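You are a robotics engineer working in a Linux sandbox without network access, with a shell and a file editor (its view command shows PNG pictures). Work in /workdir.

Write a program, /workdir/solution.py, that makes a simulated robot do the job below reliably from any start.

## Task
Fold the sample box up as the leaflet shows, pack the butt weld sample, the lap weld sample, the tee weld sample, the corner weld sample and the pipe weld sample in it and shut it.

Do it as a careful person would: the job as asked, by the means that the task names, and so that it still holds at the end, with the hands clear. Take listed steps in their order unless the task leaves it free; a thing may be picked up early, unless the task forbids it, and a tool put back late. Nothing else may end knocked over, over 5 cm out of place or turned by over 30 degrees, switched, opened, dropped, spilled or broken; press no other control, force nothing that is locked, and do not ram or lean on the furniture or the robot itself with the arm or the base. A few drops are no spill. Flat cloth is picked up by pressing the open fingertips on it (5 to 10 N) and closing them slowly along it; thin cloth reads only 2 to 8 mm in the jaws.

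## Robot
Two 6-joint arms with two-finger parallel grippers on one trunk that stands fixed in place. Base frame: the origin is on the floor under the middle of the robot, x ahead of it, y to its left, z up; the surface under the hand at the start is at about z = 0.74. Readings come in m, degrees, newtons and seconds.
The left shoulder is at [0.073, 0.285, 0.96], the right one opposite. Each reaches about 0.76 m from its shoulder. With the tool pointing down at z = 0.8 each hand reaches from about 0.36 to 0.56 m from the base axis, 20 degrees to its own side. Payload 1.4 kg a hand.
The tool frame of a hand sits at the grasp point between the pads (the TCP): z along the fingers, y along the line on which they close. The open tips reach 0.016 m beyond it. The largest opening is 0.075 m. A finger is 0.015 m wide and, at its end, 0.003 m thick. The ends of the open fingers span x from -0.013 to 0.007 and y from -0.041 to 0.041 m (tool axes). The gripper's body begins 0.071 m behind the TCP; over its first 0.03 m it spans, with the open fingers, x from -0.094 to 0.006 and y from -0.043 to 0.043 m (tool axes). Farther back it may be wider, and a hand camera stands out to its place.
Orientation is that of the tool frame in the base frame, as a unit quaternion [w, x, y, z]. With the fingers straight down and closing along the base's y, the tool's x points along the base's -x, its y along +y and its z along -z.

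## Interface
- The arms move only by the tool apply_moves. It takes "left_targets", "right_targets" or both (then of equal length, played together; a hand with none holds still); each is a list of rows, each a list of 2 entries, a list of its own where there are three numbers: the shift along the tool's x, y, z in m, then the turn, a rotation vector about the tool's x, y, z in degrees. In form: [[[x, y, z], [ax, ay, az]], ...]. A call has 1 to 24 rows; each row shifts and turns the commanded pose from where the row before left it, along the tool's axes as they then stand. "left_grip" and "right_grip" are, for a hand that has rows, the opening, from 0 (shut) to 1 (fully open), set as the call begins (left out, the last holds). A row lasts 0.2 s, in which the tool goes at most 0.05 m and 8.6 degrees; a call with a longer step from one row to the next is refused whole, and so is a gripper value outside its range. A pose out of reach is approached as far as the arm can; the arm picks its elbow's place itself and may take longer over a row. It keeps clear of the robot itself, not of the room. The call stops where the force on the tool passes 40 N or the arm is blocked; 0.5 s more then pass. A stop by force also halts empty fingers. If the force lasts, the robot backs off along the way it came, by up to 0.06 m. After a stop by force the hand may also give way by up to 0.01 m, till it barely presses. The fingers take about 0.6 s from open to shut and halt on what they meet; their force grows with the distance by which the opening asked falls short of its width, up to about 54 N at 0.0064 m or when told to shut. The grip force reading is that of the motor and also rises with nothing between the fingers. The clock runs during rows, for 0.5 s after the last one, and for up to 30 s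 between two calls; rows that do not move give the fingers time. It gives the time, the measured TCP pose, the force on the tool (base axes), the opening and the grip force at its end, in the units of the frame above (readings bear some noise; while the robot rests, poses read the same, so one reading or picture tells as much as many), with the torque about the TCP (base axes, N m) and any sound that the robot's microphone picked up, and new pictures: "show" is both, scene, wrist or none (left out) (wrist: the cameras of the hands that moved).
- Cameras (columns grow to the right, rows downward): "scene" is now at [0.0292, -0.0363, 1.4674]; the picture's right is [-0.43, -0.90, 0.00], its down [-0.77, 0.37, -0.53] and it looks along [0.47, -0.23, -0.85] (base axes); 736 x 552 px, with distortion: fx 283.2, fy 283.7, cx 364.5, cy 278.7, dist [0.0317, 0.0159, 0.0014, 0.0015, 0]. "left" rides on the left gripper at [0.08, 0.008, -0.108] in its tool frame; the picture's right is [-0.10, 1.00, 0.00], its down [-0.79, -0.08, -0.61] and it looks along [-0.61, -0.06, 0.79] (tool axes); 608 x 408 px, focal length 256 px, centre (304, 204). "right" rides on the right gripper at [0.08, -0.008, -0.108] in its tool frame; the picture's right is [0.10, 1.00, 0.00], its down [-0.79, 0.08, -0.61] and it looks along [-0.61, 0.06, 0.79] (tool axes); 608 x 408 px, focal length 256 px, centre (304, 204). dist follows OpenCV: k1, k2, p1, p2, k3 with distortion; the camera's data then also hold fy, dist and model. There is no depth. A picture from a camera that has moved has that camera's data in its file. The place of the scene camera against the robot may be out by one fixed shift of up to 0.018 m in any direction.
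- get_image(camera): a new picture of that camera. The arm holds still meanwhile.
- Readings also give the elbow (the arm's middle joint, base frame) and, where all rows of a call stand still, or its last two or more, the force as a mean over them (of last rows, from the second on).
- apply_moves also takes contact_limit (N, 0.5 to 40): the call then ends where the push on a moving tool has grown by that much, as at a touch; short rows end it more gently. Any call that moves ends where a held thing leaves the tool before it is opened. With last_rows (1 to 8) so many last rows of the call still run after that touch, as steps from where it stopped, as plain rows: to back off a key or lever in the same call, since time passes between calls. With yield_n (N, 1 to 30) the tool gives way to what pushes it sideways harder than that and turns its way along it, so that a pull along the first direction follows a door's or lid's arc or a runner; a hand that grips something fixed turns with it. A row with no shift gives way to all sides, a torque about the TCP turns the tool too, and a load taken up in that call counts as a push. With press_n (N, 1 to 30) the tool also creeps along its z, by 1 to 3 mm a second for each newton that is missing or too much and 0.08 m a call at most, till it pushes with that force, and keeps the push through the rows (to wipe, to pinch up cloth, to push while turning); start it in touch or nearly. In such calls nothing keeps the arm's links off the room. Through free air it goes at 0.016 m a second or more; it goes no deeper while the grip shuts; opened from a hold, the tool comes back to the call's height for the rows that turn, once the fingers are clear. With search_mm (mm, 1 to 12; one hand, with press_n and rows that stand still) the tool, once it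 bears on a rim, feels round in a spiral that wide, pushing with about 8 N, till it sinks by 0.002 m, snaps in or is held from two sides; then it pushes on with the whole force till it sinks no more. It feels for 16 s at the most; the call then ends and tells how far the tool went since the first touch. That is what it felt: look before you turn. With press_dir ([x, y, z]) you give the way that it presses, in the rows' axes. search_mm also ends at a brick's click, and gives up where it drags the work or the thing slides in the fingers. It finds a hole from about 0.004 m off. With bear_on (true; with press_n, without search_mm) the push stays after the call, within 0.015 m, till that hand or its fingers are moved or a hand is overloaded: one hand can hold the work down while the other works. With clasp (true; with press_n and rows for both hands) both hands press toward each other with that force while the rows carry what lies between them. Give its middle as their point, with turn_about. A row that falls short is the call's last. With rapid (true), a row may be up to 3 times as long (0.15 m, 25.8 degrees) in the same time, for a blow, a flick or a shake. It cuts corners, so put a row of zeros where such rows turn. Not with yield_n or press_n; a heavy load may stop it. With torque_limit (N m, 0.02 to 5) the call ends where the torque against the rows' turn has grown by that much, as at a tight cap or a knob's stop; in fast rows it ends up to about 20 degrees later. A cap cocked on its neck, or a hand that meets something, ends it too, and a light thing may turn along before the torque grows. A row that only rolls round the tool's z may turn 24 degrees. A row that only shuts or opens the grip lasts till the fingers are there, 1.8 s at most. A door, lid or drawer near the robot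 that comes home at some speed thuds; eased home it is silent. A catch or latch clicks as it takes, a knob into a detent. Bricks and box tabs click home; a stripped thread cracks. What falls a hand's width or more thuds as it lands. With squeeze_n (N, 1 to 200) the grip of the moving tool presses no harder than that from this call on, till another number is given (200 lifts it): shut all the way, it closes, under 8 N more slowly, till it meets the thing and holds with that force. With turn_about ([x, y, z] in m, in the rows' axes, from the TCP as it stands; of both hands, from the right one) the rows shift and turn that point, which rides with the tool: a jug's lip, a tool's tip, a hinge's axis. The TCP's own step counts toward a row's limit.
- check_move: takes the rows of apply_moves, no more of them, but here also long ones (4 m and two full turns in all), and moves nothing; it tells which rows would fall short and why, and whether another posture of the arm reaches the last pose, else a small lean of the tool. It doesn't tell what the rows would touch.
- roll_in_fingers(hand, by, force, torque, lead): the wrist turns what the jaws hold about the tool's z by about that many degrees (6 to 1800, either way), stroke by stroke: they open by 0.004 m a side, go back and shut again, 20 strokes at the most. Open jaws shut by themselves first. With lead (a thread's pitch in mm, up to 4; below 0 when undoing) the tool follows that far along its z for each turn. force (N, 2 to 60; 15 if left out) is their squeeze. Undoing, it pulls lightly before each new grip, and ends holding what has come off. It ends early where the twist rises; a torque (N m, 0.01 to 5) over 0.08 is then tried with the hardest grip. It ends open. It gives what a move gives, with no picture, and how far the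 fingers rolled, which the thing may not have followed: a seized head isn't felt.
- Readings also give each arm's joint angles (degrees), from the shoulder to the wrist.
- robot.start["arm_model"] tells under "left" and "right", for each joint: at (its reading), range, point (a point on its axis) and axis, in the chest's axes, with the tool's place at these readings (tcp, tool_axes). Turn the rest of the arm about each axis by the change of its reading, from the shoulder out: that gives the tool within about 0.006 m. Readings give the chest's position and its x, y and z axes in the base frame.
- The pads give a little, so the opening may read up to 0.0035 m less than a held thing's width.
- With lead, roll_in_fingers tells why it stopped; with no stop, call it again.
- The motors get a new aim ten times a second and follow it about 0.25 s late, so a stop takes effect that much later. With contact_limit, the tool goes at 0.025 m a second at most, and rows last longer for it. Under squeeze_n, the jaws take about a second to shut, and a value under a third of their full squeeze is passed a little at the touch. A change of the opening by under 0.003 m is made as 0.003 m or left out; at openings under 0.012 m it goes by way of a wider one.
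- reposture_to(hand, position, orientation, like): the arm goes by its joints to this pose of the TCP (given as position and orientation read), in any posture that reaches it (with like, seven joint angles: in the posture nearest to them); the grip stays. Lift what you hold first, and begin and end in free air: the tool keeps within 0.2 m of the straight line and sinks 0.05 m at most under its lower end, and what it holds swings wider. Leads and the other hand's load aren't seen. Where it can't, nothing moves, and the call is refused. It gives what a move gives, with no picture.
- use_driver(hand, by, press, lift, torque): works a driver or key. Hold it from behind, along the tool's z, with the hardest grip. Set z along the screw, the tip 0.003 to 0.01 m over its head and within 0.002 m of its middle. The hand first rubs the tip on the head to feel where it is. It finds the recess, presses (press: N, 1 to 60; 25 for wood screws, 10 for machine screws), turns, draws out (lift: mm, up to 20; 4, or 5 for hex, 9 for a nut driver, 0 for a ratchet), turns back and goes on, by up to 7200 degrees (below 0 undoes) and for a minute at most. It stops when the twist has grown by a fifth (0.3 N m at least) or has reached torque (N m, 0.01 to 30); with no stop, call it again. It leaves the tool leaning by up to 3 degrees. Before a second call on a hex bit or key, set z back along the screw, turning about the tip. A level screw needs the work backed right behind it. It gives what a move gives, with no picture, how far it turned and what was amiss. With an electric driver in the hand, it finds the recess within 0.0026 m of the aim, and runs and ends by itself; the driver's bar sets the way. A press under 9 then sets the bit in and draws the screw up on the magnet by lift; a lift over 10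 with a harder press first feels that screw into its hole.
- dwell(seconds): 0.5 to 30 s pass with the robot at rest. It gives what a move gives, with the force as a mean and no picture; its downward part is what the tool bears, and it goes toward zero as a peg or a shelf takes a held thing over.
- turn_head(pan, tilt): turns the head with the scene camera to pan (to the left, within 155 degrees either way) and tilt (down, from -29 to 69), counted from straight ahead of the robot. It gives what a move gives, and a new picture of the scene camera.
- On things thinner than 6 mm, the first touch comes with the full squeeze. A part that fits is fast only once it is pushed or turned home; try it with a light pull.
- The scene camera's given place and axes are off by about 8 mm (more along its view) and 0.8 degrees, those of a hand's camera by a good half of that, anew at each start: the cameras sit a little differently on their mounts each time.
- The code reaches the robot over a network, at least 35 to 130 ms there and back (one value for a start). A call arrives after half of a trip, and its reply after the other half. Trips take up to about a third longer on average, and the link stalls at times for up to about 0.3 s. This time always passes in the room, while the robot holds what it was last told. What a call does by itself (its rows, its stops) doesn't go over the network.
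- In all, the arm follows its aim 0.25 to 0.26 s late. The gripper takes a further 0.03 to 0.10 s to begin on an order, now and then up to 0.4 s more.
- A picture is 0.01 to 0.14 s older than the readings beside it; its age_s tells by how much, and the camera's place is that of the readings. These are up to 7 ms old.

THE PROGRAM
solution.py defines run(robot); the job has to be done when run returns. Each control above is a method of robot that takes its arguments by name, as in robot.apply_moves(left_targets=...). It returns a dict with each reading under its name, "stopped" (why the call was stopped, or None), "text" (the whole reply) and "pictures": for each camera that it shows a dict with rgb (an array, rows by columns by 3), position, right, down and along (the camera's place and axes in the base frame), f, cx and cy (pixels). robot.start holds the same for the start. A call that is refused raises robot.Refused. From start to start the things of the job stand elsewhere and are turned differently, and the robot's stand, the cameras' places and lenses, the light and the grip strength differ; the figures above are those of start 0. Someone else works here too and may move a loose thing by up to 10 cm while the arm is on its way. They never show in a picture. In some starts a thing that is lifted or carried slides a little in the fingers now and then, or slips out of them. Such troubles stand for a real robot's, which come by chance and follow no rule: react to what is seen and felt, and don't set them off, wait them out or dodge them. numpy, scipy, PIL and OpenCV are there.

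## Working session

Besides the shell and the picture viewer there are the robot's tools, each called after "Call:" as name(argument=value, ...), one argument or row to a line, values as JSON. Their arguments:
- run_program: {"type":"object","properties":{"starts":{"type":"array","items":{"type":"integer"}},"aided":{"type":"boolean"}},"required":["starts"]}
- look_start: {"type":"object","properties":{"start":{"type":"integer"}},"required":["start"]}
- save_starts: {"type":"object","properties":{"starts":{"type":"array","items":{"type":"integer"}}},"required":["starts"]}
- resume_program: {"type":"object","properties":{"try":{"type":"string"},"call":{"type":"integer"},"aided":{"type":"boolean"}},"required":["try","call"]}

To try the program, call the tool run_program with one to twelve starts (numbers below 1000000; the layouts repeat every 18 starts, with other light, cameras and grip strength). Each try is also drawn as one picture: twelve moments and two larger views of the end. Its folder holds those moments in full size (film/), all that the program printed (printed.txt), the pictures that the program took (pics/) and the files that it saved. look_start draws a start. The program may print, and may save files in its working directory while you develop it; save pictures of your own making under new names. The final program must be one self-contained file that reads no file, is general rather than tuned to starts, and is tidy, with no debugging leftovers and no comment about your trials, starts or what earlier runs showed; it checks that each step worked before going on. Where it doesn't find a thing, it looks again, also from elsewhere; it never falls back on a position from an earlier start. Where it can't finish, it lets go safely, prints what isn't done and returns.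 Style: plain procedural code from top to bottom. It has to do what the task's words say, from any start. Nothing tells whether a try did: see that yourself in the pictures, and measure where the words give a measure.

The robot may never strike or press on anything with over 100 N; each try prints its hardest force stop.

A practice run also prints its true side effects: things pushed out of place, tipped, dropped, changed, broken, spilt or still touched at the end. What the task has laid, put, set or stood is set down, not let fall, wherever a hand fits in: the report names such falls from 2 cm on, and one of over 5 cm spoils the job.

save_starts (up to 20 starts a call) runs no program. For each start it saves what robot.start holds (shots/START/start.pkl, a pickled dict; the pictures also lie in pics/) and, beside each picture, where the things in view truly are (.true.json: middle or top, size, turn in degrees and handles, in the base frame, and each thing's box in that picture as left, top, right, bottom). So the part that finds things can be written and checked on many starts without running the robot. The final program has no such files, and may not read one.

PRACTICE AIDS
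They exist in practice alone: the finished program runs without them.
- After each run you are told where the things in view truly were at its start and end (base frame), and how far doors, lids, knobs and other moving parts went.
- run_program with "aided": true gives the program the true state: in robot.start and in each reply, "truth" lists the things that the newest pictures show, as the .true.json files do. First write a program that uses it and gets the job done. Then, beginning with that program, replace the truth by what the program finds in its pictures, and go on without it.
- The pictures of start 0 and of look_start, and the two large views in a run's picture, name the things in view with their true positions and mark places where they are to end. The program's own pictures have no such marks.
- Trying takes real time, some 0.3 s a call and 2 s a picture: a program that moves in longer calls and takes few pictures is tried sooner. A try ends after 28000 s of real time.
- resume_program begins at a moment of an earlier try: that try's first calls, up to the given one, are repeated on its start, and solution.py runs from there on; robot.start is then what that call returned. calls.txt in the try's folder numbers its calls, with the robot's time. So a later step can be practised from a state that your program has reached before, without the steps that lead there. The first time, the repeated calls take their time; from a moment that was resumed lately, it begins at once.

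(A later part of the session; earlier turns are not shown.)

```bash
cd /workdir/src; cat a_base.py b_motion.py c_box.py
```

```text
import re
from contextlib import suppress

import numpy as np
import cv2
from scipy.ndimage import gaussian_filter1d, map_coordinates, maximum_filter1d
from scipy.optimize import least_squares
from scipy.spatial.distance import cdist
from scipy.spatial.transform import Rotation as Rot

np.set_printoptions(precision=4, suppress=True, linewidth=200)
HANDS = ("left", "right")
S = {}
MISHAPS = (RuntimeError, ValueError, IndexError, cv2.error)
UP = np.array([0.0, 0.0, 1.0])
TABLE = 0.74
CARD = 0.0026


def unit(v):
    v = np.asarray(v, float)
    return v / np.linalg.norm(v)


def rot(axis, deg):
    return cv2.Rodrigues(unit(axis) * np.radians(deg))[0]


def sd(deg):
    return np.sin(np.radians(deg))


def cd(deg):
    return np.cos(np.radians(deg))


def axes(z, x):
    z = unit(z)
    x = unit(np.asarray(x, float) - z * np.dot(x, z))
    return np.column_stack([x, np.cross(z, x), z])


def solve(residuals, x, spread, tolerance):
    """Least squares from x, with a pull toward zero by this spread. Gives the best x and the spread that is left."""
    fit = least_squares(lambda y: np.r_[residuals(x + y * spread), x / spread + y], np.zeros(len(x)), ftol=tolerance)
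    return x + fit.x * spread, spread * np.sqrt(np.diag(np.linalg.inv(fit.jac.T @ fit.jac)))


def read_pose(r, hand):
    w, x, y, z = r[hand + "_orientation"]
    return np.array(r[hand + "_position"], float), Rot.from_quat([x, y, z, w]).as_matrix()


def joints_for(hand, p, R):
    """Joint angles (base, shoulder, elbow, pitch, yaw, roll) for a pose."""
    w = np.asarray(p) - 0.1663 * R[:, 2] - 0.044 * R[:, 0] - [0.06, 0.3 if hand == "left" else -0.3, 0.96]
    a = np.arctan2(w[1], w[0])
    M = rot(UP, -np.degrees(a)) @ R
    yaw = np.arcsin(np.clip(M[1, 2], -1, 1))
    pitch = np.arctan2(-M[2, 2], M[0, 2])
    if pitch < -np.pi / 2:
        pitch += 2 * np.pi
    N = (rot([0, 1, 0], np.degrees(pitch)) @ rot(UP, np.degrees(yaw))).T @ M
    roll = np.arctan2(N[1, 0], -N[2, 0])
    r = np.hypot(w[0], w[1]) - 0.02 - 0.074 * np.cos(pitch)
    h = w[2] + 0.074 * np.sin(pitch)
    l1, l2 = 0.264, np.hypot(0.245, 0.06)
    c = (r * r + h * h - l1 * l1 - l2 * l2) / (2 * l1 * l2)
    bend = np.arccos(np.clip(c, -1, 1))
    shoulder = np.arctan2(r, h) - np.arctan2(l2 * np.sin(bend), l1 + l2 * np.cos(bend))
    elbow = bend + np.arctan2(0.06, 0.245)
    return np.degrees([a, shoulder, elbow, pitch - shoulder - elbow + np.pi / 2, yaw, roll])


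RANGE = np.array([[-140, -87.5, 20, -87.5, -87.5, -117.5], [140, 117.5, 174.5, 87.5, 87.5, 117.5]])


def ray(cam, px):
    px = np.asarray(px, float).reshape(-1, 2)
    K = np.array([[cam["f"], 0, cam["cx"]], [0, cam.get("fy", cam["f"]), cam["cy"]], [0, 0, 1.0]])
    n = cv2.undistortPoints(px.reshape(-1, 1, 2), K, np.asarray(cam.get("dist", np.zeros(5)), float)).reshape(-1, 2)
    return n[:, :1] * cam["right"] + n[:, 1:] * cam["down"] + cam["along"]


def on_plane(cam, px, z):
    d = ray(cam, px)
    return cam["position"] + d * ((z - cam["position"][2]) / d[:, 2:])


def project(cam, pts):
    q = (np.asarray(pts, float).reshape(-1, 3) - cam["position"]) @ np.column_stack([cam["right"], cam["down"], cam["along"]])
    z = np.maximum(q[:, 2], 1e-3)
    x, y = q[:, 0] / z, q[:, 1] / z
    if "dist" in cam:
        k1, k2, p1, p2, k3 = cam["dist"]
        r2 = x * x + y * y
        g = 1 + r2 * (k1 + r2 * (k2 + r2 * k3))
        x, y = x * g + 2 * p1 * x * y + p2 * (r2 + 2 * x * x), y * g + p1 * (r2 + 2 * y * y) + 2 * p2 * x * y
    return np.column_stack([cam["cx"] + cam["f"] * x, cam["cy"] + cam.get("fy", cam["f"]) * y])


def chain(hand, q):
    """Pose of the TCP and the 6 x 6 Jacobian (per radian) at these joint angles."""
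    p, R = np.array([0.06, 0.3 if hand == "left" else -0.3, 0.96]), np.eye(3)
    steps = [([0, 0, 0], UP, q[0]), ([0.02, 0, 0], [0, 1, 0], q[1]), ([0, 0, 0.264], [0, 1, 0], q[2] - 90),
             ([0.245, 0, 0.06], [0, 1, 0], q[3]), ([0.074, 0, 0], UP, q[4]), ([0, 0, 0], [1, 0, 0], q[5])]
    joints = []
    for shift, axis, angle in steps:
        p = p + R @ shift
        joints.append((p, R @ axis))
        R = R @ rot(axis, angle)
    p = p + R @ [0.1663, 0, -0.044]
    origins, spins = np.array(joints).transpose(1, 0, 2)
    J = np.hstack([np.cross(spins, p - origins), spins]).T
    return p, R @ np.array([[0, 0, 1.0], [0, 1, 0], [-1, 0, 0]]), J


# An arm's errors: joint offsets (deg), sag (deg per N m), shift (m), camera shift (m), camera turn (deg).
ARM_USUAL = np.r_[0, -0.8, 1.0, 0, 0, 0, 0, 0.5, 0, 0.95, 1.35, 0, np.zeros(9)]
ARM_SPREAD = np.r_[0.7, 0.7, 0.7, 3, 3, 2, 0.01, 0.15, 0.15, 0.5, 0.5, 0.01, 0.008, 0.005, 0.004, [0.004] * 3, [0.4] * 3]


def joint_errors(hand, q, errors):
    _, R, J = chain(hand, q)
    weight = -7.0 * UP
    load = J.T @ np.r_[weight, np.cross(R @ [-0.035, 0, -0.1], weight)] - [0, 2.4, 1.9, 0, 0, 0]
    return errors[:6] + errors[6:12] * load


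def true_pose(hand, reply=None, errors=None):
    errors = S["errors"][hand] if errors is None else errors
    q = joints_for(hand, *read_pose(reply or S["last"], hand))
    p, R, _ = chain(hand, q + joint_errors(hand, q, errors))
    return p + errors[12:15], R


def joints_to_read(hand, p, R):
    """What the joints read when the tool truly is at p, R."""
    q = joints_for(hand, p - S["errors"][hand][12:15], R)
    return q - joint_errors(hand, q, S["errors"][hand])


def margin(hand, p, R):
    """How far the nearest joint stays from its end."""
    q = joints_to_read(hand, p, R)
    return min((q - RANGE[0]).min(), (RANGE[1] - q).min())


def camera_on(hand, picture, p, R, errors):
    side = 1 if hand == "left" else -1
    look = axes([-0.609, -0.06 * side, 0.791], [-0.098 * side, 0.995, 0])
    look = R @ cv2.Rodrigues(np.radians(errors[18:21]))[0] @ look
    place = p + R @ (np.array([0.08, 0.008 * side, -0.108]) + errors[15:18])
    return dict(picture, position=place, right=look[:, 0], down=look[:, 1], along=look[:, 2])


def hand_camera(hand, reply, errors=None):
    errors = S["errors"][hand] if errors is None else errors
    return camera_on(hand, reply["pictures"][hand], *true_pose(hand, reply, errors), errors)


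STIFFNESS = np.array([1.4, 1.4, 1.4, 0.19, 0.19, 0.19])
STICTION = np.array([0.38, 1.08, 0.8, 0.6, 0.6, 0.58])
TIP = np.array([0.0, 0.0, 0.016])
NO_FORCE = np.zeros(6)


def begin(robot):
    S["robot"] = robot
    S["last"] = robot.start
    S["errors"] = {hand: ARM_USUAL for hand in HANDS}
    S["opening"] = {hand: 0.075 for hand in HANDS}
    S.update(angles={}, attempt=0, clicks=0, samples=[], packed=[], strays=[], misses=[], hold=None, scene_fix=(np.eye(3), np.zeros(3)), wood=False, plate=False)
    for key in ("cmd", "aim", "lead", "balance", "bias"):
        S[key] = {}
    for hand in HANDS:
        resync(hand)


def ask(control, **args):
    """Call one of the robot's controls; a refusal counts as a mishap."""
    try:
        return getattr(S["robot"], control)(**args)
    except S["robot"].Refused as refusal:
        raise RuntimeError(str(refusal)) from None


def resync(hand):
    p, R = read_pose(S["last"], hand)
    S["cmd"][hand] = (p, R)
    S["aim"][hand] = (*true_pose(hand), NO_FORCE)
    S["balance"][hand] = joints_for(hand, p, R)
    S["lead"][hand] = np.zeros(6)
    S["bias"][hand] = np.zeros(6)


def tip_of(hand):
    p, R = true_pose(hand)
    return p + R @ TIP


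def anchor(hand):
    """In free air, make sure that the robot's commanded pose is the one noted here."""
    p, R = S["cmd"][hand]
    S["last"] = ask("reposture_to", hand=hand, position=p.tolist(), orientation=np.roll(Rot.from_matrix(R).as_quat(), 1).tolist())


def full(pose):
    return np.asarray(pose[0], float), pose[1], np.asarray(pose[2], float) if len(pose) > 2 else NO_FORCE


def between(a, b, n):
    a, b = full(a), full(b)
    turn = Rot.from_matrix(a[1].T @ b[1]).as_rotvec()
    return [(a[0] + (b[0] - a[0]) * s, a[1] @ Rot.from_rotvec(turn * s).as_matrix(), a[2] + (b[2] - a[2]) * s)
            for s in np.arange(1, n + 1) / n]


def rows_needed(a, b, step, turn):
    angle = np.degrees(Rot.from_matrix(a[1].T @ b[1]).magnitude())
    return max(1, int(np.ceil(max(np.linalg.norm(b[0] - a[0]) / step, angle / turn))))


def body_overlap(p, R, opening):
    """How far the hand has to move ahead to keep clear of the robot's own platform."""
    half = max(opening / 2 + 0.026, 0.047)
    corners = [[x, y * side, z] for side in (-1, 1) for x, y, z in (
        (0.006, opening / 2 + 0.026, -0.055), (-0.094, opening / 2 + 0.026, -0.055), (0.006, half, -0.075), (-0.094, half, -0.075),
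        (0.006, 0.047, -0.095), (-0.094, 0.047, -0.095), (0.098, 0.024, -0.092), (0.006, opening / 2, 0.016))]
    x, _, z = (p + np.array(corners) @ R.T).T
    return max(0, np.where(z < 0.875, 0.15 + np.sqrt(np.maximum(0.015 ** 2 - np.maximum(z - 0.86, 0) ** 2, 0)) - x, 0).max())


def command_for(hand, p, R, force):
    """The pose to command so that the soft, sticky joints bring the tool to p, R, pushing with force at its tip."""
    q = joints_to_read(hand, p, R)
    J = chain(hand, q)[2]
    balance = q + J.T @ force / STIFFNESS + S["bias"][hand]
    S["lead"][hand] = np.clip(S["lead"][hand] + (balance - S["balance"][hand]) / 0.12, -1, 1)
    S["balance"][hand] = balance
    q = balance + STICTION * S["lead"][hand]
    q += max(0, RANGE[0, 2] + 4 - q[2]) * np.array([0, -0.5, 1, -0.5, 0, 0])  # too far off: fall short, but not lower
    p, R, _ = chain(hand, np.clip(q, *RANGE))
    return p + [body_overlap(p, R, S["opening"][hand]), 0, 0], R


def send(poses, grips, extra):
    """Command these poses, one per row, in one call."""
    args = dict(extra, **{hand + "_grip": float(grip) for hand, grip in grips.items()})
    for hand, track in poses.items():
        args[hand + "_targets"] = [[(R0.T @ (p - p0)).tolist(), np.degrees(Rot.from_matrix(R0.T @ R).as_rotvec()).tolist()]
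                                   for (p0, R0, *_), (p, R, _) in zip([S["cmd"][hand]] + track, track)]
    S["last"] = r = ask("apply_moves", **args)
    S["clicks"] += r.get("heard", "").count("click")
    S["cmd"].update({hand: track[-1][:2] for hand, track in poses.items()})
    for hand in HANDS if r["stopped"] else poses if "out of reach" in r["text"] else ():
        S["cmd"][hand] = read_pose(r, hand)
    return r


def in_rows(poses):
    """The poses, with more in between where a step is too long for a row."""
    rows, now = {hand: [] for hand in poses}, dict(S["cmd"])
    for step in zip(*poses.values()):
        to = dict(zip(poses, step))
        n = max(rows_needed(now[hand], to[hand], 0.048, 8.4) for hand in poses)
        for hand in poses:
            rows[hand] += between(now[hand], to[hand], n)
        now.update(to)
    return rows


def is_passing(reply, hands):
    """Whether a call was stopped by a mere jolt: a touch just at the limit that left no force, or a change of the grip."""
    load = max(np.linalg.norm(reply[hand + "_wrist_force"]) for hand in hands)
    held = all(reply[hand + "_width"] > 0.0004 for hand in hands)
    return "left the tool" in reply["stopped"] and held or bool(re.search("limit at 4[01] N", reply["stopped"])) and load < 10


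def play(tracks, grips={}, rest=2, show="none", **extra):
    """Play lists of aims, one per row, for one or both hands."""
    poses, jolts, idle = {}, 0, {hand: [S["cmd"][hand]] for hand in HANDS if hand not in tracks}
    for hand, track in tracks.items():
        S["opening"][hand] = max(S["last"][hand + "_width"], 0.075 * grips.get(hand, 0))
        poses[hand] = [command_for(hand, *aim) for aim in track]
        poses[hand] += poses[hand][-1:] * rest
        S["aim"][hand] = track[-1]
    while poses[hand]:
        poses, done = in_rows(poses), 24
        r = send({h: track[:24] for h, track in poses.items()}, grips, dict(extra, show=show if len(poses[hand]) <= 24 else "none"))
        if r["stopped"] and jolts < 2 and is_passing(r, tracks):
            jolts, done = jolts + 1, min(int((re.findall(r"row (\d+)", r["stopped"]) or [24])[0]), len(poses[hand])) - 1
            if idle:  # a stop takes the push off both hands
                send(in_rows(idle), {}, {})
        elif r["stopped"] or "out of reach" in r["text"]:
            for h in HANDS if r["stopped"] else tracks:
                resync(h)
            raise RuntimeError(r["stopped"] or "a pose was out of reach")
        poses = {h: track[done:] for h, track in poses.items()}
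    return r


def go(left=None, right=None, grips={}, step=0.035, turn=7.0, **extra):
    goals = {h: [g] if isinstance(g, tuple) else g for h, g in (("left", left), ("right", right)) if g is not None}
    tracks = {h: [] for h in goals}
    now = {h: S["aim"][h] for h in goals}
    for k in range(max(len(g) for g in goals.values())):
        to = {h: full(g[min(k, len(g) - 1)]) for h, g in goals.items()}
        n = max(max(rows_needed(now[h], to[h], step, turn), int(np.linalg.norm(to[h][2][:3] - now[h][2][:3]) / 3)) for h in goals)
        for h in goals:
            tracks[h] += between(now[h], to[h], n)
        now = to
    return play(tracks, grips, **extra)


def shut(hand, aim, squeeze):
    """Close the fingers while going to an aim, and wait till they bear. Gives the opening."""
    go(**{hand: aim}, grips={hand: 0}, squeeze_n=squeeze, rest=4)
    for _ in range(3):
        if S["last"][hand + "_finger_force"] < min(0.6 * squeeze, 25):
            go(**{hand: aim}, grips={hand: 0}, rest=1)
    return S["last"][hand + "_width"]


DOWN = axes([0, 0, -1], [-1, 0, 0])
PARK = {"left": (np.array([0.27, 0.36, 0.95]), DOWN), "right": (np.array([0.27, -0.33, 0.95]), DOWN)}


# The blank's panels in mm: parent, a point on the crease, the way out from it, and the outline.
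# u runs away from the robot, v from the lid to the front wall; the base's middle is the origin.
def oblong(u, v0, v1):
    return [(-u, v0), (u, v0), (u, v1), (-u, v1)]


PANELS = {
    "base": (None, (0, 0), (0, 1), oblong(91.4, -74, 74)),
    "front wall": ("base", (0, 74), (0, 1), oblong(92.2, 74, 127.1)),
    "wall top": ("front wall", (0, 127.1), (0, 1), oblong(88, 127.1, 134)),
    "inner wall": ("wall top", (0, 134), (0, 1), oblong(88, 134, 185.5)),
    "back wall": ("base", (0, -74), (0, -1), oblong(92.2, -127.1, -74)),
    "lid": ("back wall", (0, -127.1), (0, -1), oblong(87, -265.1, -127.1)),
    "flap": ("lid", (0, -265.1), (0, -1), [(-83, -265.1), (-70, -309.3), (70, -309.3), (83, -265.1)])}
for name, m in (("far", 1), ("near", -1)):
    PANELS[name + " side"] = ("base", (91.4 * m, 0), (m, 0), [(91.4 * m, -70.6), (144.8 * m, -70.6), (144.8 * m, 70.6), (91.4 * m, 70.6)])
    PANELS[name + " wing"] = ("lid", (87 * m, -212), (m, 0), [(u * m, v) for u, v in (
        (87, -134), (104, -142), (118, -158), (131.3, -184), (131.3, -243), (87, -260))])
    for end, n in (("front", 1), ("back", -1)):
        PANELS[f"{name} {end} ear"] = (name + " side", (118 * m, 70.6 * n), (0, n), [(u * m, v * n) for u, v in (
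            (94.6, 70.6), (142.8, 70.6), (142.8, 111), (132, 129.4), (94.6, 129.4))])


def crease(name):
    """A point on the panel's crease and the way out from it, on the flat blank."""
    return np.r_[np.array(PANELS[name][1]) / 1000, CARD / 2], np.r_[PANELS[name][2], 0.0]


def folded(name, angles):
    """Turn and shift that take points of the flat blank to where this panel stands at these crease angles."""
    if name == "base":
        return np.eye(3), np.zeros(3)
    R, t = folded(PANELS[name][0], angles)
    point, out = crease(name)
    turn = rot(np.cross(out, UP), angles.get(name, 0))
    return R @ turn, t + R @ (point - turn @ point)


def outline(name, angles):
    R, t = folded(name, angles)
    flat = np.array(PANELS[name][3]) / 1000
    return np.column_stack([flat, np.full(len(flat), CARD / 2)]) @ R.T + t


def at(tip, z, x, force=(0, 0, 0), point=TIP):
    """An aim for the tool from the place of its tip, its axes and its push, all in the box's frame."""
    origin, B = S["frame"]
    R, F = B @ axes(z, x), B @ np.asarray(force, float)
    return origin + B @ np.asarray(tip, float) - R @ point, R, np.r_[F, np.cross(R @ point, F)]


def on_table(point):
    """A point of the box's frame in the base frame."""
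    return S["frame"][0] + S["frame"][1] @ point


def frame_of(place):
    """Origin and axes of the box's frame from its x, y and yaw."""
    return np.array([place[0], place[1], TABLE]), rot(UP, place[2])


def place_of(frame):
    return np.array([frame[0][0], frame[0][1], np.degrees(np.arctan2(frame[1][1, 0], frame[1][0, 0]))])
```

```bash
cd /workdir/src; cat h_track.py j_pack.py k_shut.py
```

```text
SIDES = ("far side", "near side")
# Poses from which a hand's camera overlooks the box: the tip (m) in the box's frame, the fingers' way and the camera's side.
OUTLOOKS = {"left": [((0, 0.05, 0.15), (0, 0, -1), (0, 1, 0)), ((-0.03, 0.06, 0.16), (0, 0, -1), (-1, 0, 0)), ((0.02, 0.1, 0.14), (0, -0.3, -1), (-0.5, 1, 0))],
            "right": [((-0.085, -0.16, 0.17), (0.27, 0, -1), (-1, 0, 0)), ((0, -0.22, 0.2), (0, 0.1, -1), (0, -1, 0)), ((-0.06, -0.2, 0.17), (0.2, 0.2, -1), (-1, -1, 0))]}
CLOSE_LOOKS = {"front wall": ((0, 0.14, 0.12), -UP, (0, 1, 0)), "far wing": ((0.09, -0.17, 0.14), (0.15, 0, -1), (0, -1, 0))}
for name, m in (("far", 1), ("near", -1)):
    CLOSE_LOOKS[name + " side"] = (0.1 * m, 0, 0.12), -UP, (0, 1, 0)
    for end, n in (("front", 1), ("back", -1)):
        CLOSE_LOOKS[f"{name} {end} ear"] = (0.056 * m, 0.075 * n, 0.1), -UP, (-1, 0, 0)


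def see_box(hand, *choices):
    """Measure the box's place in this hand's newest picture, and from each list of choices the angles that suit. Tells whether that worked."""
    prepare(S["last"]["pictures"][hand])
    cam, angles, free = hand_camera(hand, S["last"]), S["angles"], [name for options in choices for name in options[0]]
    steady = [name for name in PANELS if not any(name in carried_by(loose) for loose in free)]
    frame = slide_to_fit(cam, S["frame"], angles, 0.021, 6, steady)
    for options in choices:
        angles = swing_to_fit(cam, frame, angles, options)
    names = free + [name for name in SIDES if name not in free and angles.get(name, 0) > 25 and angle("front wall") < 80]
    frame, angles, spread, _ = refine(cam, frame, angles, [0.005, 0.005, 0.002, 0.7, 0.7, 2], names, (0.003, 0.002, 0.0012))
    strength, mean = agreement(cam, frame, angles)
    enough = 0.24 if angles.get("lid", 0) > 80 else 0.3  # a shut box shows little but faint folds
    if strength < 60 or mean < enough or max(spread[:2]) > 0.002 or any(agreement(cam, frame, angles, carried_by(next(iter(options[0]))))[0] < 3 for options in choices):
        return False
    S["frame"], S["angles"] = frame_of(place_of(frame)), angles
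    return True


def raised(hand, height=0.88):
    p, R, _ = S["aim"][hand]
    return np.r_[p[:2], max(p[2], height)], R


def overlook(hand, *choices):
    """Look at the box from one outlook after the other, till it is measured."""
    for outlook in [CLOSE_LOOKS[name] for options in choices for name in options[0] if name in CLOSE_LOOKS and len(options[0]) == 1] + OUTLOOKS[hand]:
        go(**{hand: [raised(hand), at(*outlook)]}, show="wrist", rest=3)
        if see_box(hand, *choices):
            return
    raise RuntimeError("the box is not where it was")


def look(hand, *choices):
    """Measure the box in the hand's newest picture, else from elsewhere."""
    if not (hand in S["last"].get("pictures", {}) and see_box(hand, *choices)):
        overlook(hand, *choices)


def park(*hands):
    go(**{hand: [raised(hand), PARK[hand]] for hand in hands}, rest=0)


def let_go():
    """Open the hands where they stand, draw them back and park them. The right one gets a second turn, in case the left was in its way."""
    for hand in ("right", "left", "right"):
        for stage in range(3):
            with suppress(*MISHAPS):
                p, R = true_pose(hand)
                S["aim"][hand] = p, R, NO_FORCE
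                if stage == 0 and p[2] < 0.87:
                    go(**{hand: (p, R)}, grips={hand: np.clip(S["last"][hand + "_width"] / 0.075 + 0.15, 0.3, 1)}, rest=3)
                elif stage == 1 and p[2] < 0.87:
                    go(**{hand: (p - 0.05 * R[:, 2] + 0.02 * UP, R)}, step=0.015, rest=0)
                elif stage == 2 and np.linalg.norm(p - PARK[hand][0]) > 0.03:
                    park(hand)
                    anchor(hand)


def find_box(hand, *choices):
    """Seek the box all over the table with the scene camera, then measure it from near."""
    park(*HANDS)
    cam, angles = scene_camera(), S["angles"]
    for option in [{}] + [option for options in choices for option in options[::max(1, len(options) // 12)]]:
        frame = box_in_scene(cam, 0.2, option)
        if frame is not None:
            S["frame"], S["angles"] = frame_of(place_of(frame)), {**angles, **option}
            break
    overlook(hand, *choices)


def see_to(what, act, done, hand, *choices, tries=4):
    """Act till the step is done. After a mishap, let go and find the box again."""
    lost = False
    for attempt in range(tries):
        S["attempt"] = attempt
        try:
            if lost:
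                find_box(hand, *choices)
            lost = False
            if not done():
                act()
            if done():
                return
        except MISHAPS as mishap:
            print(f"{what}: {mishap}")
            lost = True
            let_go()
    raise RuntimeError(f"could not {what}")


def off_place(place, shift, turn):
    now = place_of(S["frame"])
    return apart(now, place) > shift or abs(now[2] - place[2]) > turn


def pressing(hand, spot, height, press=0, pull=np.zeros(3)):
    """An aim for a shut hand whose tips bear on the card at a spot of the table."""
    R, force = axes(-UP, [0, 1, 0]) if hand == "left" else axes([0, 0.25, -1], [0, -1, 0]), pull - press * UP
    return np.r_[spot[:2], TABLE + height] - R @ TIP, R, np.r_[force, np.cross(R @ TIP, force)]


def drag(place):
    """Press a shut hand on each end of the card and slide it to this place, watching it with the scene camera."""
    outward, press = np.clip(0.265 - on_table([0, -0.235, 0])[0], 0.01, 0.06), 5
    ends = {"left": (0, 0.15 if angle("front wall") < 5 else 0.02, 0), "right": (outward, -0.235, 0)}
    spots = {hand: on_table(ends[hand]) for hand in HANDS}
    go(**{hand: [raised(hand), pressing(hand, spots[hand], 0.14), pressing(hand, spots[hand], 0.015)] for hand in HANDS}, grips=dict.fromkeys(HANDS, 0), squeeze_n=20, rest=0)
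    go(**{hand: pressing(hand, spots[hand], -0.003) for hand in HANDS}, step=0.004)
    levels = {hand: np.clip(tip_of(hand)[2] - TABLE, -0.001, 0.008) for hand in HANDS}
    for _ in range(5):
        start, tracks = place_of(S["frame"]), {}
        frames = [frame_of(p) for p in np.linspace(start, place, int(max(apart(start, place) / 0.008, abs(start[2] - place[2]) / 1.5)) + 4)]
        for hand in HANDS:
            way = np.array([origin + B @ ends[hand] for origin, B in frames])
            way -= way[0]
            pull = 0.5 * press * way[-1] / max(np.linalg.norm(way[-1]), 0.006)
            tracks[hand] = [pressing(hand, spots[hand] + step, levels[hand], press, pull * min(k / 2, 1)) for k, step in enumerate(way)]
            spots[hand] = spots[hand] + way[-1]
        play(tracks)
        seen = box_in_scene(scene_camera(), 0.2)
        S["frame"] = frame_of(place if seen is None else place_of(seen))
        if not off_place(place, 0.005, 2) or any(apart(tip_of(hand), on_table(ends[hand])) > 0.035 for hand in HANDS):
            break
    go(**{hand: (true_pose(hand)[0] + 0.002 * UP, S["aim"][hand][1]) for hand in HANDS}, rest=1)
    go(**{hand: raised(hand) for hand in HANDS}, rest=0)
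    park("right")
    overlook("left")


def bring_to(place, shift=0.018, turn=7):
    """Drag the box to this place where it stands too far from it."""
    for _ in range(3):
        if off_place(place, shift, turn):
            drag(np.array(place))
    if off_place(place, shift + 0.006, turn + 2):
        raise RuntimeError("the box would not slide")


def blank_room():
    """How far each cell is from all places that the flat blank takes or passes."""
    start = place_of(S["frame"])
    return room_from_blank([start + share * (FLAT_PLACE - start) for share in np.linspace(0, 1, 7)] + [NEAR_PLACE, WORK_PLACE, (0.335, 0.125, 0), (0.362, 0.135, 0)])


def find_samples():
    """Note the loose samples, looking in more directions where some are missing."""
    found, count = [], len(SAMPLES) - len(S["packed"])
    for heading in (0, -22, 25, 55):
        for sample in sweep_for_samples(heading) if len(found) < count and (heading >= 0 or S["table_edge"] < -0.52) else []:
            if is_loose(sample) and all(apart(sample["foot"], other["foot"]) > 0.035 for other in found):
                found.append(sample)
    S["samples"] = sorted(found, key=lambda sample: -sample["quality"])[:count]


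def is_loose(sample):
    """Whether this may be a sample that is yet to be packed, and not a part of the other things on the table."""
    u, v, _ = S["frame"][1].T @ (sample["foot"] - S["frame"][0])
    packed = angle("front wall") > 60 and abs(u) < 0.095 and abs(v) < 0.08
    return not packed and (sample["foot"][1] < S["sample_side"] or S["bare"][cell_of(sample["foot"])] > 0.015)


def clear_the_way():
    """Set aside every sample that lies on the blank or where it is to go."""
    map_ground(scene_camera())
    S["bare"], S["sample_side"] = distance_to(~S["wood"]), S["frame"][0][1] - 0.17
    find_samples()
    room = blank_room()
    for _ in range(12):
        in_way = [sample for sample in S["samples"] if room[cell_of(sample["foot"])] < 0.04]
        if not in_way:
            return park("right")
        try:
            sample = min(in_way, key=lambda sample: sample["foot"][1])
            pick(sample)
            set_aside(sample, room)
        except MISHAPS as mishap:
            print(f"set a sample aside: {mishap}")
            put_back()
            find_samples()
    raise RuntimeError("could not clear the blank")


def cloth_in_view(cam):
    """The cells of the orange cloth, how far each is from the blank, and how far inside the cloth."""
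    orange = cv2.morphologyEx(from_above(cam, (cam["tint"] > 0.9).astype(np.uint8), TABLE + 0.005), cv2.MORPH_OPEN, np.ones((3, 3)))
    _, labels, stats, _ = cv2.connectedComponentsWithStats(orange)
    cloth = (stats[labels, -1] > 500) & (orange > 0)
    return CORNER + CELL * np.argwhere(cloth), room_from_blank([place_of(S["frame"])])[cloth], distance_to(~cloth)[cloth]


def free_from_cloth():
    """Where the cloth's corner lies on or under the blank, hold the blank down and draw the corner off it, or it would be dragged along."""
    for _ in range(3):
        cells, gap, depth = cloth_in_view(scene_camera())
        if (gap < 0.007).sum() < 12:
            return
        corner = cells[gap < 0.007].mean(0)
        spot = np.r_[cells[(np.hypot(*(cells - corner).T) + 5 * np.maximum(0.024 - gap, 0) + 3 * np.maximum(0.012 - depth, 0)).argmin()], TABLE]
        way, heading, hold = 0.05 * np.r_[unit(cells.mean(0) - corner), 0], bearing(spot), on_table([0, 0.02, 0])
        try:
            go(left=[raised("left"), pressing("left", hold, 0.14), pressing("left", hold, 0.015)], grips={"left": 0, "right": 0.45}, squeeze_n=30,
               right=travel(leaning(spot + 0.04 * UP, heading, 28)), rest=0)
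            go(left=pressing("left", hold, -0.002), right=leaning(spot + 0.002 * UP, heading, 28), step=0.004)
            go(left=pressing("left", hold, 0, 12))
            shut("right", leaning(spot + 0.002 * UP, heading, 28), 30)
            go(right=[leaning(spot + 0.5 * way + 0.02 * UP, heading, 34), leaning(spot + way + 0.025 * UP, heading, 40)], step=0.008)
            go(right=S["aim"]["right"], grips={"right": 0.45}, rest=3)
            go(left=pressing("left", hold, 0.05), right=leaning(spot + 0.5 * way + 0.08 * UP, heading, 40), step=0.015, rest=0)
            park(*HANDS)
            overlook("left")
            park("left")
        except MISHAPS as mishap:
            print(f"draw the cloth off: {mishap}")
            let_go()


def put_back():
    """Take a sample that is still held back to where it lay, or else lower it till it rests; then let go."""
    try:
        if holding():
            set_down(S["hold"]["foot"], S["hold"]["heading"], S["hold"]["tilt"], None if angle("back wall") else 0.79)
    except MISHAPS:
        with suppress(*MISHAPS):
            if holding():
                go(right=(np.r_[true_pose("right")[0][:2], TABLE + 0.014], true_pose("right")[1]), step=0.01, contact_limit=12)
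    S["hold"] = None
    let_go()


def free_slot(half):
    """The place (u, v) in the box that has the most room for a sample of these half sizes, the corners first."""
    def crowding(slot):
        return sum(max(0, (half + other + [0.01, 0.004] - abs(slot - place)).min()) for place, other in S["packed"] + S["strays"])
    edge, front, back = 0.066 - half[0], 0.024, -0.032
    return min(np.array([(edge, front), (-edge, front), (edge, back), (-edge, back), (0, -0.004), (0, front), (0, back)]), key=crowding)


def over_box():
    return at([0, -0.05, 0.135], [0.12, sd(22), -cd(22)], [0, -1, 0])


def check_contents():
    """Look into the box: forget each place that turns out empty, and note steel that lies at none of them."""
    go(right=travel(over_box(), 0.86), show="wrist", rest=3)
    if not see_box("right", *(span(name, 50, 100) for name in BACK_EARS)):
        overlook("right", BACK_WALL)
        go(right=over_box(), show="wrist", rest=3)
    cam = hand_camera("right", S["last"])
    floor = np.mgrid[-0.08:0.081:0.003, -0.06:0.052:0.003].reshape(2, -1).T
    pixels = project(cam, [on_table([u, v, 0.012]) for u, v in floor])
    steel = floor[map_coordinates(prepare(cam)["tint"], pixels.T[::-1], order=0, mode="nearest") < 0.22]
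    S["packed"] = [(place, half) for place, half in S["packed"] if (abs(steel - place) < half + 0.005).all(1).sum() > 15]
    for place, half in S["packed"]:
        steel = steel[(abs(steel - place) > half + 0.014).any(1)]
    S["strays"] = [(np.median(steel, axis=0), np.array([0.026, 0.026]))] if len(steel) > 50 else []


def put_in_box(sample):
    """Carry the held sample over the lid and set it down in the box."""
    hold = S["hold"]
    go(right=travel(over_box()), step=0.03, show="wrist", rest=3)
    check_hold()
    look("right")
    half = np.array([0.025, 0.018] if hold["width"] > 0.042 else [0.018 if hold["width"] < 0.02 else hold["width"] / 2, 0.025])
    slot = free_slot(half)
    foot, heading = on_table([*slot, CARD]), place_of(S["frame"])[2] + 90
    tilts = np.arange(np.clip(hold["tilt"] - 12, 18, 28), 34, 2)
    tilt = next((t for t in tilts if margin("right", *leaning(tip_on(foot, heading, t) + 0.07 * UP, heading, t)) > 6), tilts[-1])
    set_down(foot, heading, tilt, TABLE + 0.075)
    S["packed"].append((slot, half))
    S["samples"] = [other for other in S["samples"] if other is not sample]
    check_contents()


def take_stock():
    """Find the box and the samples anew, in it and around it."""
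    S["samples"] = []
    find_box("right", BACK_WALL)
    set_box_ready()
    check_contents()
    find_samples()
    if len(S["packed"]) + len(S["samples"]) < len(SAMPLES):
        S["packed"], S["strays"] = S["packed"] + S["strays"], []


def pack_samples():
    """Put the samples into the box, the handiest first."""
    for _ in range(20):
        try:
            if not S["samples"] and len(S["packed"]) < len(SAMPLES):
                take_stock()
            if not S["samples"]:
                break
            sample = min(S["samples"], key=lambda sample: plan_grip(sample)[-1])
            pick(sample)
            put_in_box(sample)
        except MISHAPS as mishap:
            print(f"pack a sample: {mishap}")
            put_back()
            S["samples"] = []
    park("right")


TUCK = [0.2, -sd(38), -cd(38)], [-1, 0, 0]
SPAN = 0.072
# The lid's way up and over: the back wall's and the lid's bend, the finger's place on the lid (mm), the hand's pitch and its push (N).
LIFT = ((14, 0, 120, 20, 0), (30, 0, 110, 22, 0.5), (50, 3, 90, 30, 1), (62, 6, 80, 33, 1))
SWING = ((70, 10, 72, 33, 1), (88, 25, 62, 30, 1.5))
# The flap's way in: the left fingertips' place (v, z in mm), the lid's bend, and the push on the lid (N).
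SHOEHORN = ((58, 77, 66, 2), (59, 68, 71, 3), (61, 63, 80, 5))
SHUT = {"back wall": 88, "lid": 92, "flap": 86} | dict.fromkeys(EARS, 89)
LID_STATES = [{"back wall": wall, "lid": lid, "flap": 60} for wall in range(10, 86, 5) for lid in range(0, 61, 10)]
LID_STATES += [{"back wall": 88, "lid": lid, "flap": min(lid + 5, 86)} for lid in range(50, 96, 3)]


def on_lid(wall, lid, reach, pitch, push=0, width=0):
    """The right hand's upper fingertip on the lid's outer face, reach (mm) from its crease."""
    R, t = folded("lid", {"back wall": wall, "lid": lid})
    tip = R @ [0, -0.1271 - reach / 1000, -0.002] + t
    return at(tip, [0, cd(pitch), -sd(pitch)], [-1, 0, 0], push * R[:, 2], TIP + [0, width / 2, 0])


def over_corner(lid, push):
    """One right fingertip on the lid and the other behind the upright back wall."""
    return on_lid(90, lid, 62, np.degrees(np.arcsin((0.062 * sd(lid) - 0.003 * cd(lid) + 0.001) / SPAN)), push, SPAN)


def on_front(v, z, push=0, press=0):
    """The shut left fingertips at (v, z) in mm by the front wall."""
    return at([0, v / 1000, z / 1000], *TUCK, [0, -push, -press])


def lid_bend():
    return angle("back wall") + angle("lid")


def is_shut():
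    return lid_bend() >= 173


def check_front_hold():
    if not 0.047 < tip_of("left")[2] - TABLE < 0.066:
        raise RuntimeError("the left hand is off the front wall")


def push_ear_in(name):
    """Push a back ear that stands out in over the base, or it would prop the back wall."""
    def by_ear(v, z, push=0):
        return at([0.04 if "far" in name else -0.045, v, z], [0, sd(20), -cd(20)], [-1, 0, 0], [0, push, 0])

    go(right=travel(by_ear(-0.112, 0.09)) + [by_ear(-0.11, 0.032)], grips={"right": 0}, squeeze_n=30, rest=0)
    go(right=by_ear(-0.056, 0.03, 3), step=0.005)
    ask("dwell", seconds=SET_TIME)
    go(right=[by_ear(-0.1, 0.032), by_ear(-0.11, 0.12)], step=0.02, rest=0)
    S["angles"][name] = 84


def swing_lid():
    """Hold the front wall down and bring the lid over, till its flap hangs above that wall."""
    low = lid_bend() < 70
    if low:
        set_box_ready()
    go(left=[raised("left"), on_front(100, 90)], grips={"left": 0}, squeeze_n=30, rest=0)
    go(left=on_front(69, 68), step=0.02, rest=0)
    go(left=on_front(69, 54), step=0.004, rest=0)
    go(left=on_front(69, 57, 0, 8))
    check_front_hold()
    for name in BACK_EARS:
        if angle(name) < 81 and lid_bend() < 45:
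            push_ear_in(name)
    under = np.clip(angle("back wall") + 0.72 * angle("lid") - 4.5, 3.5, 11)
    pitch = 29 - 0.8 * under
    p, R, _ = on_lid(under, 0, 165, pitch) if low else on_lid(45, 0, 80, 33)
    go(right=[raised("right"), (np.r_[p[0], p[1] - 0.03, max(p[2] + 0.08, 0.9)], R), (p + [0, -0.02, 0.02], R), (p, R)],
       grips={"right": 0}, squeeze_n=30)
    if low:
        go(right=[on_lid(*stage) for stage in ((under, 0, 128, pitch),) + LIFT], step=0.012, rest=0)
    go(right=[on_lid(*stage, SPAN) for stage in SWING], grips={"right": SPAN / 0.075}, step=0.01, rest=0)
    check_front_hold()
    go(right=over_corner(42, 1.5), step=0.006)
    go(left=[on_front(72, 62), on_front(115, 70)], rest=0)
    go(left=on_front(120, 112), right=over_corner(56, 2), step=0.012, rest=0)


def felt_bend():
    """The lid's bend, from the height of the right hand on it."""
    return 62 + (TABLE + 0.061 - tip_of("right")[2]) / 0.00072


def tuck_flap(deeper, higher):
    """Bend the flap in with the left fingertips and follow it down behind the front wall. Tells whether the lid came down."""
    extra = 0
    for _ in range(4):
        go(left=on_front(94, 112), right=over_corner(61 + extra, 2), step=0.006, rest=3)
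        if abs(felt_bend() - 61.5) < 1.5:
            break
        extra += np.clip(61.5 - felt_bend(), -4, 4)
    for v, z, push in ((80, 106, 0), (68, 97, 2), (59, 88, 3)):
        go(left=on_front(v - deeper, z + higher, push), step=0.004)
    for v, z, bend, push in SHOEHORN:
        go(left=on_front(v - deeper, z + higher, 3), right=over_corner(bend + extra, push), step=0.003)
    if felt_bend() > 75:
        return True
    go(right=over_corner(61 + extra, 2), left=on_front(70, 76), step=0.004)
    go(left=[on_front(105, 76), on_front(115, 112)], step=0.01, rest=0)
    return False


def shut_lid():
    """Swing the lid over, tuck its flap in and press it home."""
    overlook("right", LID_STATES)
    if is_shut():
        return
    swing_lid()
    if not any(tuck_flap(*change) for change in ((0, 0), (5, 0), (2, 7), (7, -5))):
        raise RuntimeError("the flap would not go in")
    go(left=on_front(64, 64, 2), right=over_corner(86, 6), step=0.003, rest=1)
    go(left=on_front(84, 68), right=over_corner(86, 5), step=0.004)
    go(left=[on_front(82, 92), on_front(52, 87)], right=over_corner(86, 3), step=0.012)
    go(left=on_front(52, 54, 0, 3), step=0.004)
    ask("dwell", seconds=SET_TIME)
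    p, R, _ = over_corner(90, 0)
    go(right=(p - 0.06 * R[:, 2], R), left=on_front(52, 100), step=0.01, rest=0)
    park(*HANDS)
    ask("dwell", seconds=SET_TIME)
    S["angles"].update(SHUT)
    overlook("right", LID_STATES)


def shut_box():
    see_to("shut the lid", shut_lid, is_shut, "right", LID_STATES)
    park(*HANDS)
```

```bash
cd /workdir/src; python3 t44.py 066; python3 t44.py 067; cat dev.py
```

```text
66_36 |f0 t-2.6>-2.1 F17 w70,50>4 |f4 t-2.5>-1.8 F17 w70,14>7 |f6 t-2.1>38.9 F18 w56,74>28 |n1 t-1.3>-0.5 F8 w50,48>19
66_37 |f0 t-2.7>-1.9 F17 w70,38>1 |f1 t-2.5>-2.2 F16 w69,54>15 |n1 t2.3>0.3 F3 w50,16>0 |n0 t1.9>0.3 F4 w48,14>0 |n0 t1.6>0.3 F2 w48,15>0 |n0 t2.1>0.3 F5 w50,0>0
66_38 |f0 t-2.2>-2.3 F18 w69,51>17 |n1 t-1.5>-1.6 F7 w65,50>23
66_39 |f0 t-2.4>-2.2 F17 w68,48>5 |f5 t-2.4>-2.1 F17 w66,49>20 |n1 t-1.0>-0.9 F8 w61,35>4 |n4 t-1.2>-0.2 F10 w52,47>26
66_40 |f0 t-2.3>-1.4 F14 w64,45>4 |f4 t-2.0>-2.0 F16 w68,54>24 |n1 t-1.3>-0.8 F7 w52,45>18
66_41 |f0 t-2.3>-1.9 F18 w68,50>11 |f11 t-2.1>-1.7 F17 w65,50>20 |f5 t-3.5>-0.7 F14 w50,17>11 |f11 t-2.3>-1.4 F15 w60,48>25 |n1 t-1.6>-0.8 F7 w57,25>15
66_43 |f0 t-2.3>-2.1 F17 w67,34>6 |f6 t-2.2>-2.1 F17 w68,54>25 |f4 t-3.5>-0.8 F19 w50,46>14 |n1 t-1.3>-0.4 F6 w54,28>10
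66_45 |f0 t-2.4>-2.0 F17 w70,46>7 |f7 t-2.5>-2.0 F18 w70,50>28 |n1 t-1.3>-1.7 F10 w64,49>11 |n11 t-1.4>-0.4 F9 w56,47>30
66_46 |f0 t-2.1>-1.7 F17 w67,48>4 |f4 t-2.3>-2.0 F18 w69,48>9 |f9 t-2.0>-1.6 F17 w69,55>30 |n1 t-1.4>-0.6 F6 w51,48>21
66_47 |f0 t-2.4>-1.9 F16 w69,51>9 |f9 t-2.3>-2.1 F17 w69,50>27 |n1 t0.3>-0.2 F8 w51,22>5 |n5 t-0.8>-0.9 F7 w54,48>26
66_48 |f0 t-1.9>-2.4 F18 w68,54>23 |n1 t-1.5>-1.5 F7 w65,42>8 |n8 t-1.3>-0.4 F7 w53,48>28
66_53 |f0 t-2.1>-1.8 F16 w69,45>0 |f0 t-2.1>-1.7 F18 w70,53>6 |f6 t-2.1>-1.9 F17 w68,52>27 |n1 t-1.3>-1.9 F8 w63,46>10 |n10 t-1.5>-1.2 F10 w52,47>29
67_37 |f0 t-2.7>-1.9 F17 w70,38>1 |f1 t-2.5>-2.2 F16 w69,54>15 |n1 t0.4>-0.1 F8 w53,3>0 |n0 t-0.9>-0.6 F6 w51,24>4 |n4 t-0.2>1.7 F8 w42,17>4 |n4 t-2.3>-1.6 F7 w54,29>4


import pickle, os, sys, io, traceback


class Tape:
    def __init__(self, robot, resume):
        self.robot, self.Refused, self.n, self.old = robot, robot.Refused, 0, []
        self.start = robot.start
        if resume:
            self.out, sys.stdout = sys.stdout, io.StringIO()
            self.start, old = pickle.load(open(f"/workdir/runs/{resume[0]}/tape.pkl", "rb"))
            self.old = old[:resume[1]]
        self.calls = []

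    def __getattr__(self, name):
        def call(**k):
            self.n += 1
            if self.n <= len(self.old):
                was, r = self.old[self.n - 1]
                assert was == name, (self.n, was, name)
                if self.n == len(self.old):
                    sys.stdout = self.out
                    print("=========== resumed at", self.n)
            else:
                try:
                    r = getattr(self.robot, name)(**k)
                except self.Refused as e:
                    r = str(e)
            self.calls.append((name, r))
            if isinstance(r, str):
                print("!! refused", r[:150])
                raise self.Refused(r)
            if r.get("stopped") or "out of reach" in r["text"]:
                print("!!", self.n, r["stopped"], [l[:160] for l in r["text"].split("\n") if "out of reach" in l])
            if r.get("heard"):
                print("heard", self.n, r["heard"])
            if r.get("truth"):
                TRUTH.update({short(t["name"]): dict(t, call=self.n) for t in r["truth"]})
            r = dict(r)
            if r.get("pictures"):
                r["pictures"] = {k: dict(c) for k, c in r["pictures"].items()}
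            return r
        return call


TRUTH = {}


def short(name):
    return name.replace("sample box ", "").replace("left", "far").replace("right", "near").replace("lid flap", "flap").replace("lid wing", "wing").replace(" weld sample", "")


def true_place():
    t = TRUTH["sample box"]
    yaw = t["yaw"] % 360 - 180
    if "lid" in TRUTH and TRUTH["lid"]["call"] == t["call"] and abs(TRUTH.get("back wall", {}).get("now", 9)) < 3:
        d = np.array(TRUTH["lid"]["centre"]) - t["centre"]
        yaw += ((np.degrees(np.arctan2(d[1], d[0])) + 90 - yaw + 180) % 360 - 180) * 0.7
    return np.array([t["centre"][0], t["centre"][1], yaw])


def abbr(n):
    return n.replace('far ', 'F').replace('near ', 'N').replace(' wall', 'W').replace('front ear', 'fe').replace('back ear', 'be').replace('wall ', '')


def state(tag, hands=()):
    r = S["last"]
    out = f"[{tag}] #{S['robot'].n} t={r['time_s']:.0f}"
    if "frame" in S:
        p = place_of(S["frame"])
        out += f" box=({1000 * p[0]:.0f},{1000 * p[1]:.0f},{p[2]:.1f})"
        if "sample box" in TRUTH:
            d = p - true_place()
            out += f" err=({1000 * d[0]:.0f},{1000 * d[1]:.0f},{d[2]:.1f})" + (f" TILT{TRUTH['sample box']['tilt']}" if TRUTH['sample box']['tilt'] > 1 else "")
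    for n in PANELS:
        a, t = S["angles"].get(n, 0), TRUTH.get(n, {}).get("now")
        if abs(a) > 2 or (t and abs(t) > 2):
            out += f" {abbr(n)}={a:.0f}" + (f"/{t:.0f}" if t is not None and abs(t - a) > 2.5 else "")
    for h in hands:
        o, B = S["frame"]
        p, R = true_pose(h)
        cp, cR, _ = S["aim"][h]
        out += f"\n      {h[0]} tip={np.round(B.T @ (p + R @ TIP - o) * 1000, 1)} aim={np.round(B.T @ (cp + cR @ TIP - o) * 1000)} rot={np.round(B.T @ np.degrees(Rot.from_matrix(R @ cR.T).as_rotvec()), 1)} F={np.round(B.T @ r[h + '_wrist_force'], 1)} w={r[h + '_width']} m={margin(h, cp, cR):.0f}"
    print(out)


def sample_text(s):
    out = f"{s['kind']}({1000 * s['foot'][0]:.0f},{1000 * s['foot'][1]:.0f},{1000 * s['foot'][2] - 740:.0f},y{s['yaw'] % 180:.0f},q{s['quality']:.2f})"
    known = [(apart(TRUTH[n]["centre"], s["foot"]), n) for n in SAMPLES if n in TRUTH]
    if known:
        d, n = min(known)
        out += f"~{n[:3] if n != s['kind'] else ''}{1000 * d:.0f}"
    return out


def show_samples():
    print("  samples", f"edge {S['table_edge']:.3f}", *map(sample_text, S["samples"]))


def spy(name, after):
    inner = globals().get(name)
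    if inner is None:
        return

    def outer(*a, **k):
        r = inner(*a, **k)
        after(r, *a, **k)
        return r
    globals()[name] = outer


def spy_agreement(r, cam, frame, angles, only=None):
    if only is None:
        S["q"] = r


spy("agreement", spy_agreement)
spy("see_box", lambda r, hand, *free: state(f"{hand[0]} {'ok' if r else 'BAD'} {S['q'][0]:.0f}/{S['q'][1]:.2f}"))
spy("pick", lambda r, sample: print(f"  pick #{S['robot'].n}", sample_text(sample), {k: round(float(v), 4) for k, v in S["hold"].items() if k != "foot"}))
spy("set_down", lambda r, foot, heading, tilt, height: print(f"  down #{S['robot'].n}", np.round(foot, 3), round(heading), round(tilt)))
spy("check_contents", lambda r: print("  contents", len(S["packed"]), S["strays"]))
spy("push_ear_in", lambda r, name: state("ear in " + name))
spy("pinch", lambda r, hand, aim, squeeze: print(f"  pinch #{S['robot'].n} {sys._getframe(2).f_code.co_name} short {1000 * (aim[0] - true_pose(hand)[0]) @ aim[1][:, 2]:.0f}"))
spy("drag", lambda r, place: print("  dragged to", place))
spy("find_samples", lambda r: show_samples())
spy("calibrate", lambda r: state("cal"))
job = run


def run(robot):
    screen, sys.stdout = sys.stdout, open("log.txt", "w")
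    global RESUME
    if isinstance(RESUME, list):
        RESUME = min(RESUME, key=lambda r: abs(r[2] - robot.start["time_s"]))
    tape = Tape(robot, RESUME)
    try:
        job(tape)
    except Exception:
        traceback.print_exc(file=sys.stdout)
    finally:
        if tape.n <= len(tape.old) and tape.old:
            print(sys.stdout.getvalue()[-1500:], file=tape.out)
        sys.stdout.flush()
        print(open("log.txt").read().splitlines()[-1][:100], file=screen)
        pickle.dump((tape.start, tape.calls), open("tape.pkl", "wb"))
        pickle.dump({k: v for k, v in S.items() if k in ("errors", "scene_fix")}, open("cal.pkl", "wb"))


def restore(robot, run, **angles):
    begin(robot)
    S.update(pickle.load(open(f"/workdir/runs/{run}/cal.pkl", "rb")))
    for hand in HANDS:
        resync(hand)
        anchor(hand)
    park(*HANDS)
    robot.get_image(camera="scene")
    S["angles"] = {n: 89 for n in PANELS if n.endswith(("side", "ear", "wing"))}
    S["angles"].update({"front wall": 88, "wall top": 79, "inner wall": 100}, **angles)
    S["angles"].update({n: TRUTH[n]["now"] for n in PANELS if "now" in TRUTH.get(n, {})})
    S["frame"] = frame_of(true_place())
    S["table_edge"] = -0.43
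```

```bash
cd /workdir/src; cat t44.py; cat t45.py | head -40; cat t46.py | head -40; cat t13.py
```

```text
exec(open('/workdir/src/w.py').read())
import glob
for run in sorted(sum([glob.glob(f'/workdir/runs/{a}_start*') for a in sys.argv[1:]],[])):
    run=os.path.basename(run)
    try: st,calls=tape(run); S.update(pickle.load(open(f'/workdir/runs/{run}/cal.pkl','rb')))
    except Exception as e: continue
    now={}; H=[]; o=run[1:3]+'_'+run[9:]; cnt=0
    for i,(n,r) in enumerate(calls,1):
        if isinstance(r,str): H.append(None); continue
        T=things(r)
        if 'sample box' in T: fr=true_frame(r)
        now.update({k:t['now'] for k,t in T.items() if 'now' in t})
        H.append((r,fr,dict(now)))
        if now.get('far back ear',0)>30: break
    for i in range(30,len(H)-4):
        if not (H[i] and H[i+1] and 'left_width' in H[i][0] and 'left_width' in H[i+1][0]): continue
        r,fr,a=H[i]; r2=H[i+1][0]
        if r['left_width']>0.072 and r2['left_width']<0.072 and tip_of.__call__ and (true_pose('left',r)[0][2]<0.775) and r['left_wrist_force'][2]>8:
            p,R=true_pose('left',r); tip=1000*fr[1].T@(p+R@TIP-fr[0]); m=np.sign(tip[0]); nm=SIDES[int(m<0)]
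            Z=fr[1].T@R[:,2]; p2,R2=true_pose('left',r2); Z2=fr[1].T@R2[:,2]
            cnt+=1
            if a[nm]<12 and cnt<9: o+=f" |{nm[0]}{a[nm]:.0f} t{np.degrees(m*Z[0]):.1f}>{np.degrees(m*Z2[0]):.1f} F{r2['left_wrist_force'][2]:.0f} w{1000*r2['left_width']:.0f},{1000*H[i+2][0]['left_width']:.0f}>{H[i+4][2][nm]:.0f}"
    print(o)
exec(open('/workdir/src/w.py').read())
for run,a in (('066_start37',97),('066_start48',102)):
    st,calls=tape(run); S.update(pickle.load(open(f'/workdir/runs/{run}/cal.pkl','rb')))
    print(run,np.round(S['errors']['left'],3))
    for i in range(a,a+6):
        r=calls[i-1][1]; p,R=true_pose('left',r); q=joints_for('left',*read_pose(r,'left'))
        print(i,np.round(1000*(p+R@TIP)),'Z',np.round(np.degrees(R[:,2][:2]),1),'q',np.round(q,1),'F',r['left_wrist_force'],'T',r['left_torque'],r['left_width'], 'ov',round(1000*body_overlap(*read_pose(r,'left'),r['left_width'])))
exec(open('/workdir/src/w.py').read())
for d in sorted(sum([glob.glob(f'/workdir/runs/{a}*_start*') for a in sys.argv[1:]],[])):
    run=os.path.basename(d)
    try: st,c=tape(run)
    except Exception: continue
    last=None; out=''
    for i,(n,r) in enumerate(c,1):
        if not isinstance(r,dict) or 'left_width' not in r: continue
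        T=things(r)
        if 'sample box' not in T: continue
        p=np.array(T['sample box']['centre'])
        free=all(r[h+'_width']>0.012 and np.linalg.norm(r[h+'_wrist_force'])<8 for h in HANDS)
        if last and free and last[2] and last[1]==i-1 and apart(p,last[0])>0.02: out+=f" #{i} {np.round(1000*(p-last[0])[:2])} zl{r['left_position'][2]:.2f} zr{r['right_position'][2]:.2f};"
        last=(p,i,free)
    if out: print(run,out[:200],flush=True)
exec(open('/workdir/src/w.py').read())
run=sys.argv[1]; S.update(pickle.load(open(f'/workdir/runs/{run}/cal.pkl','rb')))
st,calls=tape(run); hands=[h for h in HANDS if h[0] in sys.argv[4]]
for i in range(int(sys.argv[2]),int(sys.argv[3])+1):
    r=calls[i-1][1]; T=things(r)
    if 'sample box' in T: fr=true_frame(r)
    if 'left_width' not in r: continue
    o=f"{i} t{r['time_s']:.1f} box {1000*fr[0][0]:.0f},{1000*fr[0][1]:.0f},{(place_of(fr)[2]):.1f}"+''.join(f" {n[:6]}={T[n]['now']:.0f}" for n in sys.argv[5:] if n in T)
    for h in hands:
        p,R=true_pose(h,r); tip=p+R@TIP
        o+=f" | {h[0]} inbox {np.round(1000*fr[1].T@(tip-fr[0]),0)} F{np.round(r[h+'_wrist_force'],0)} w{1000*r[h+'_width']:.0f}"
    print(o)
```

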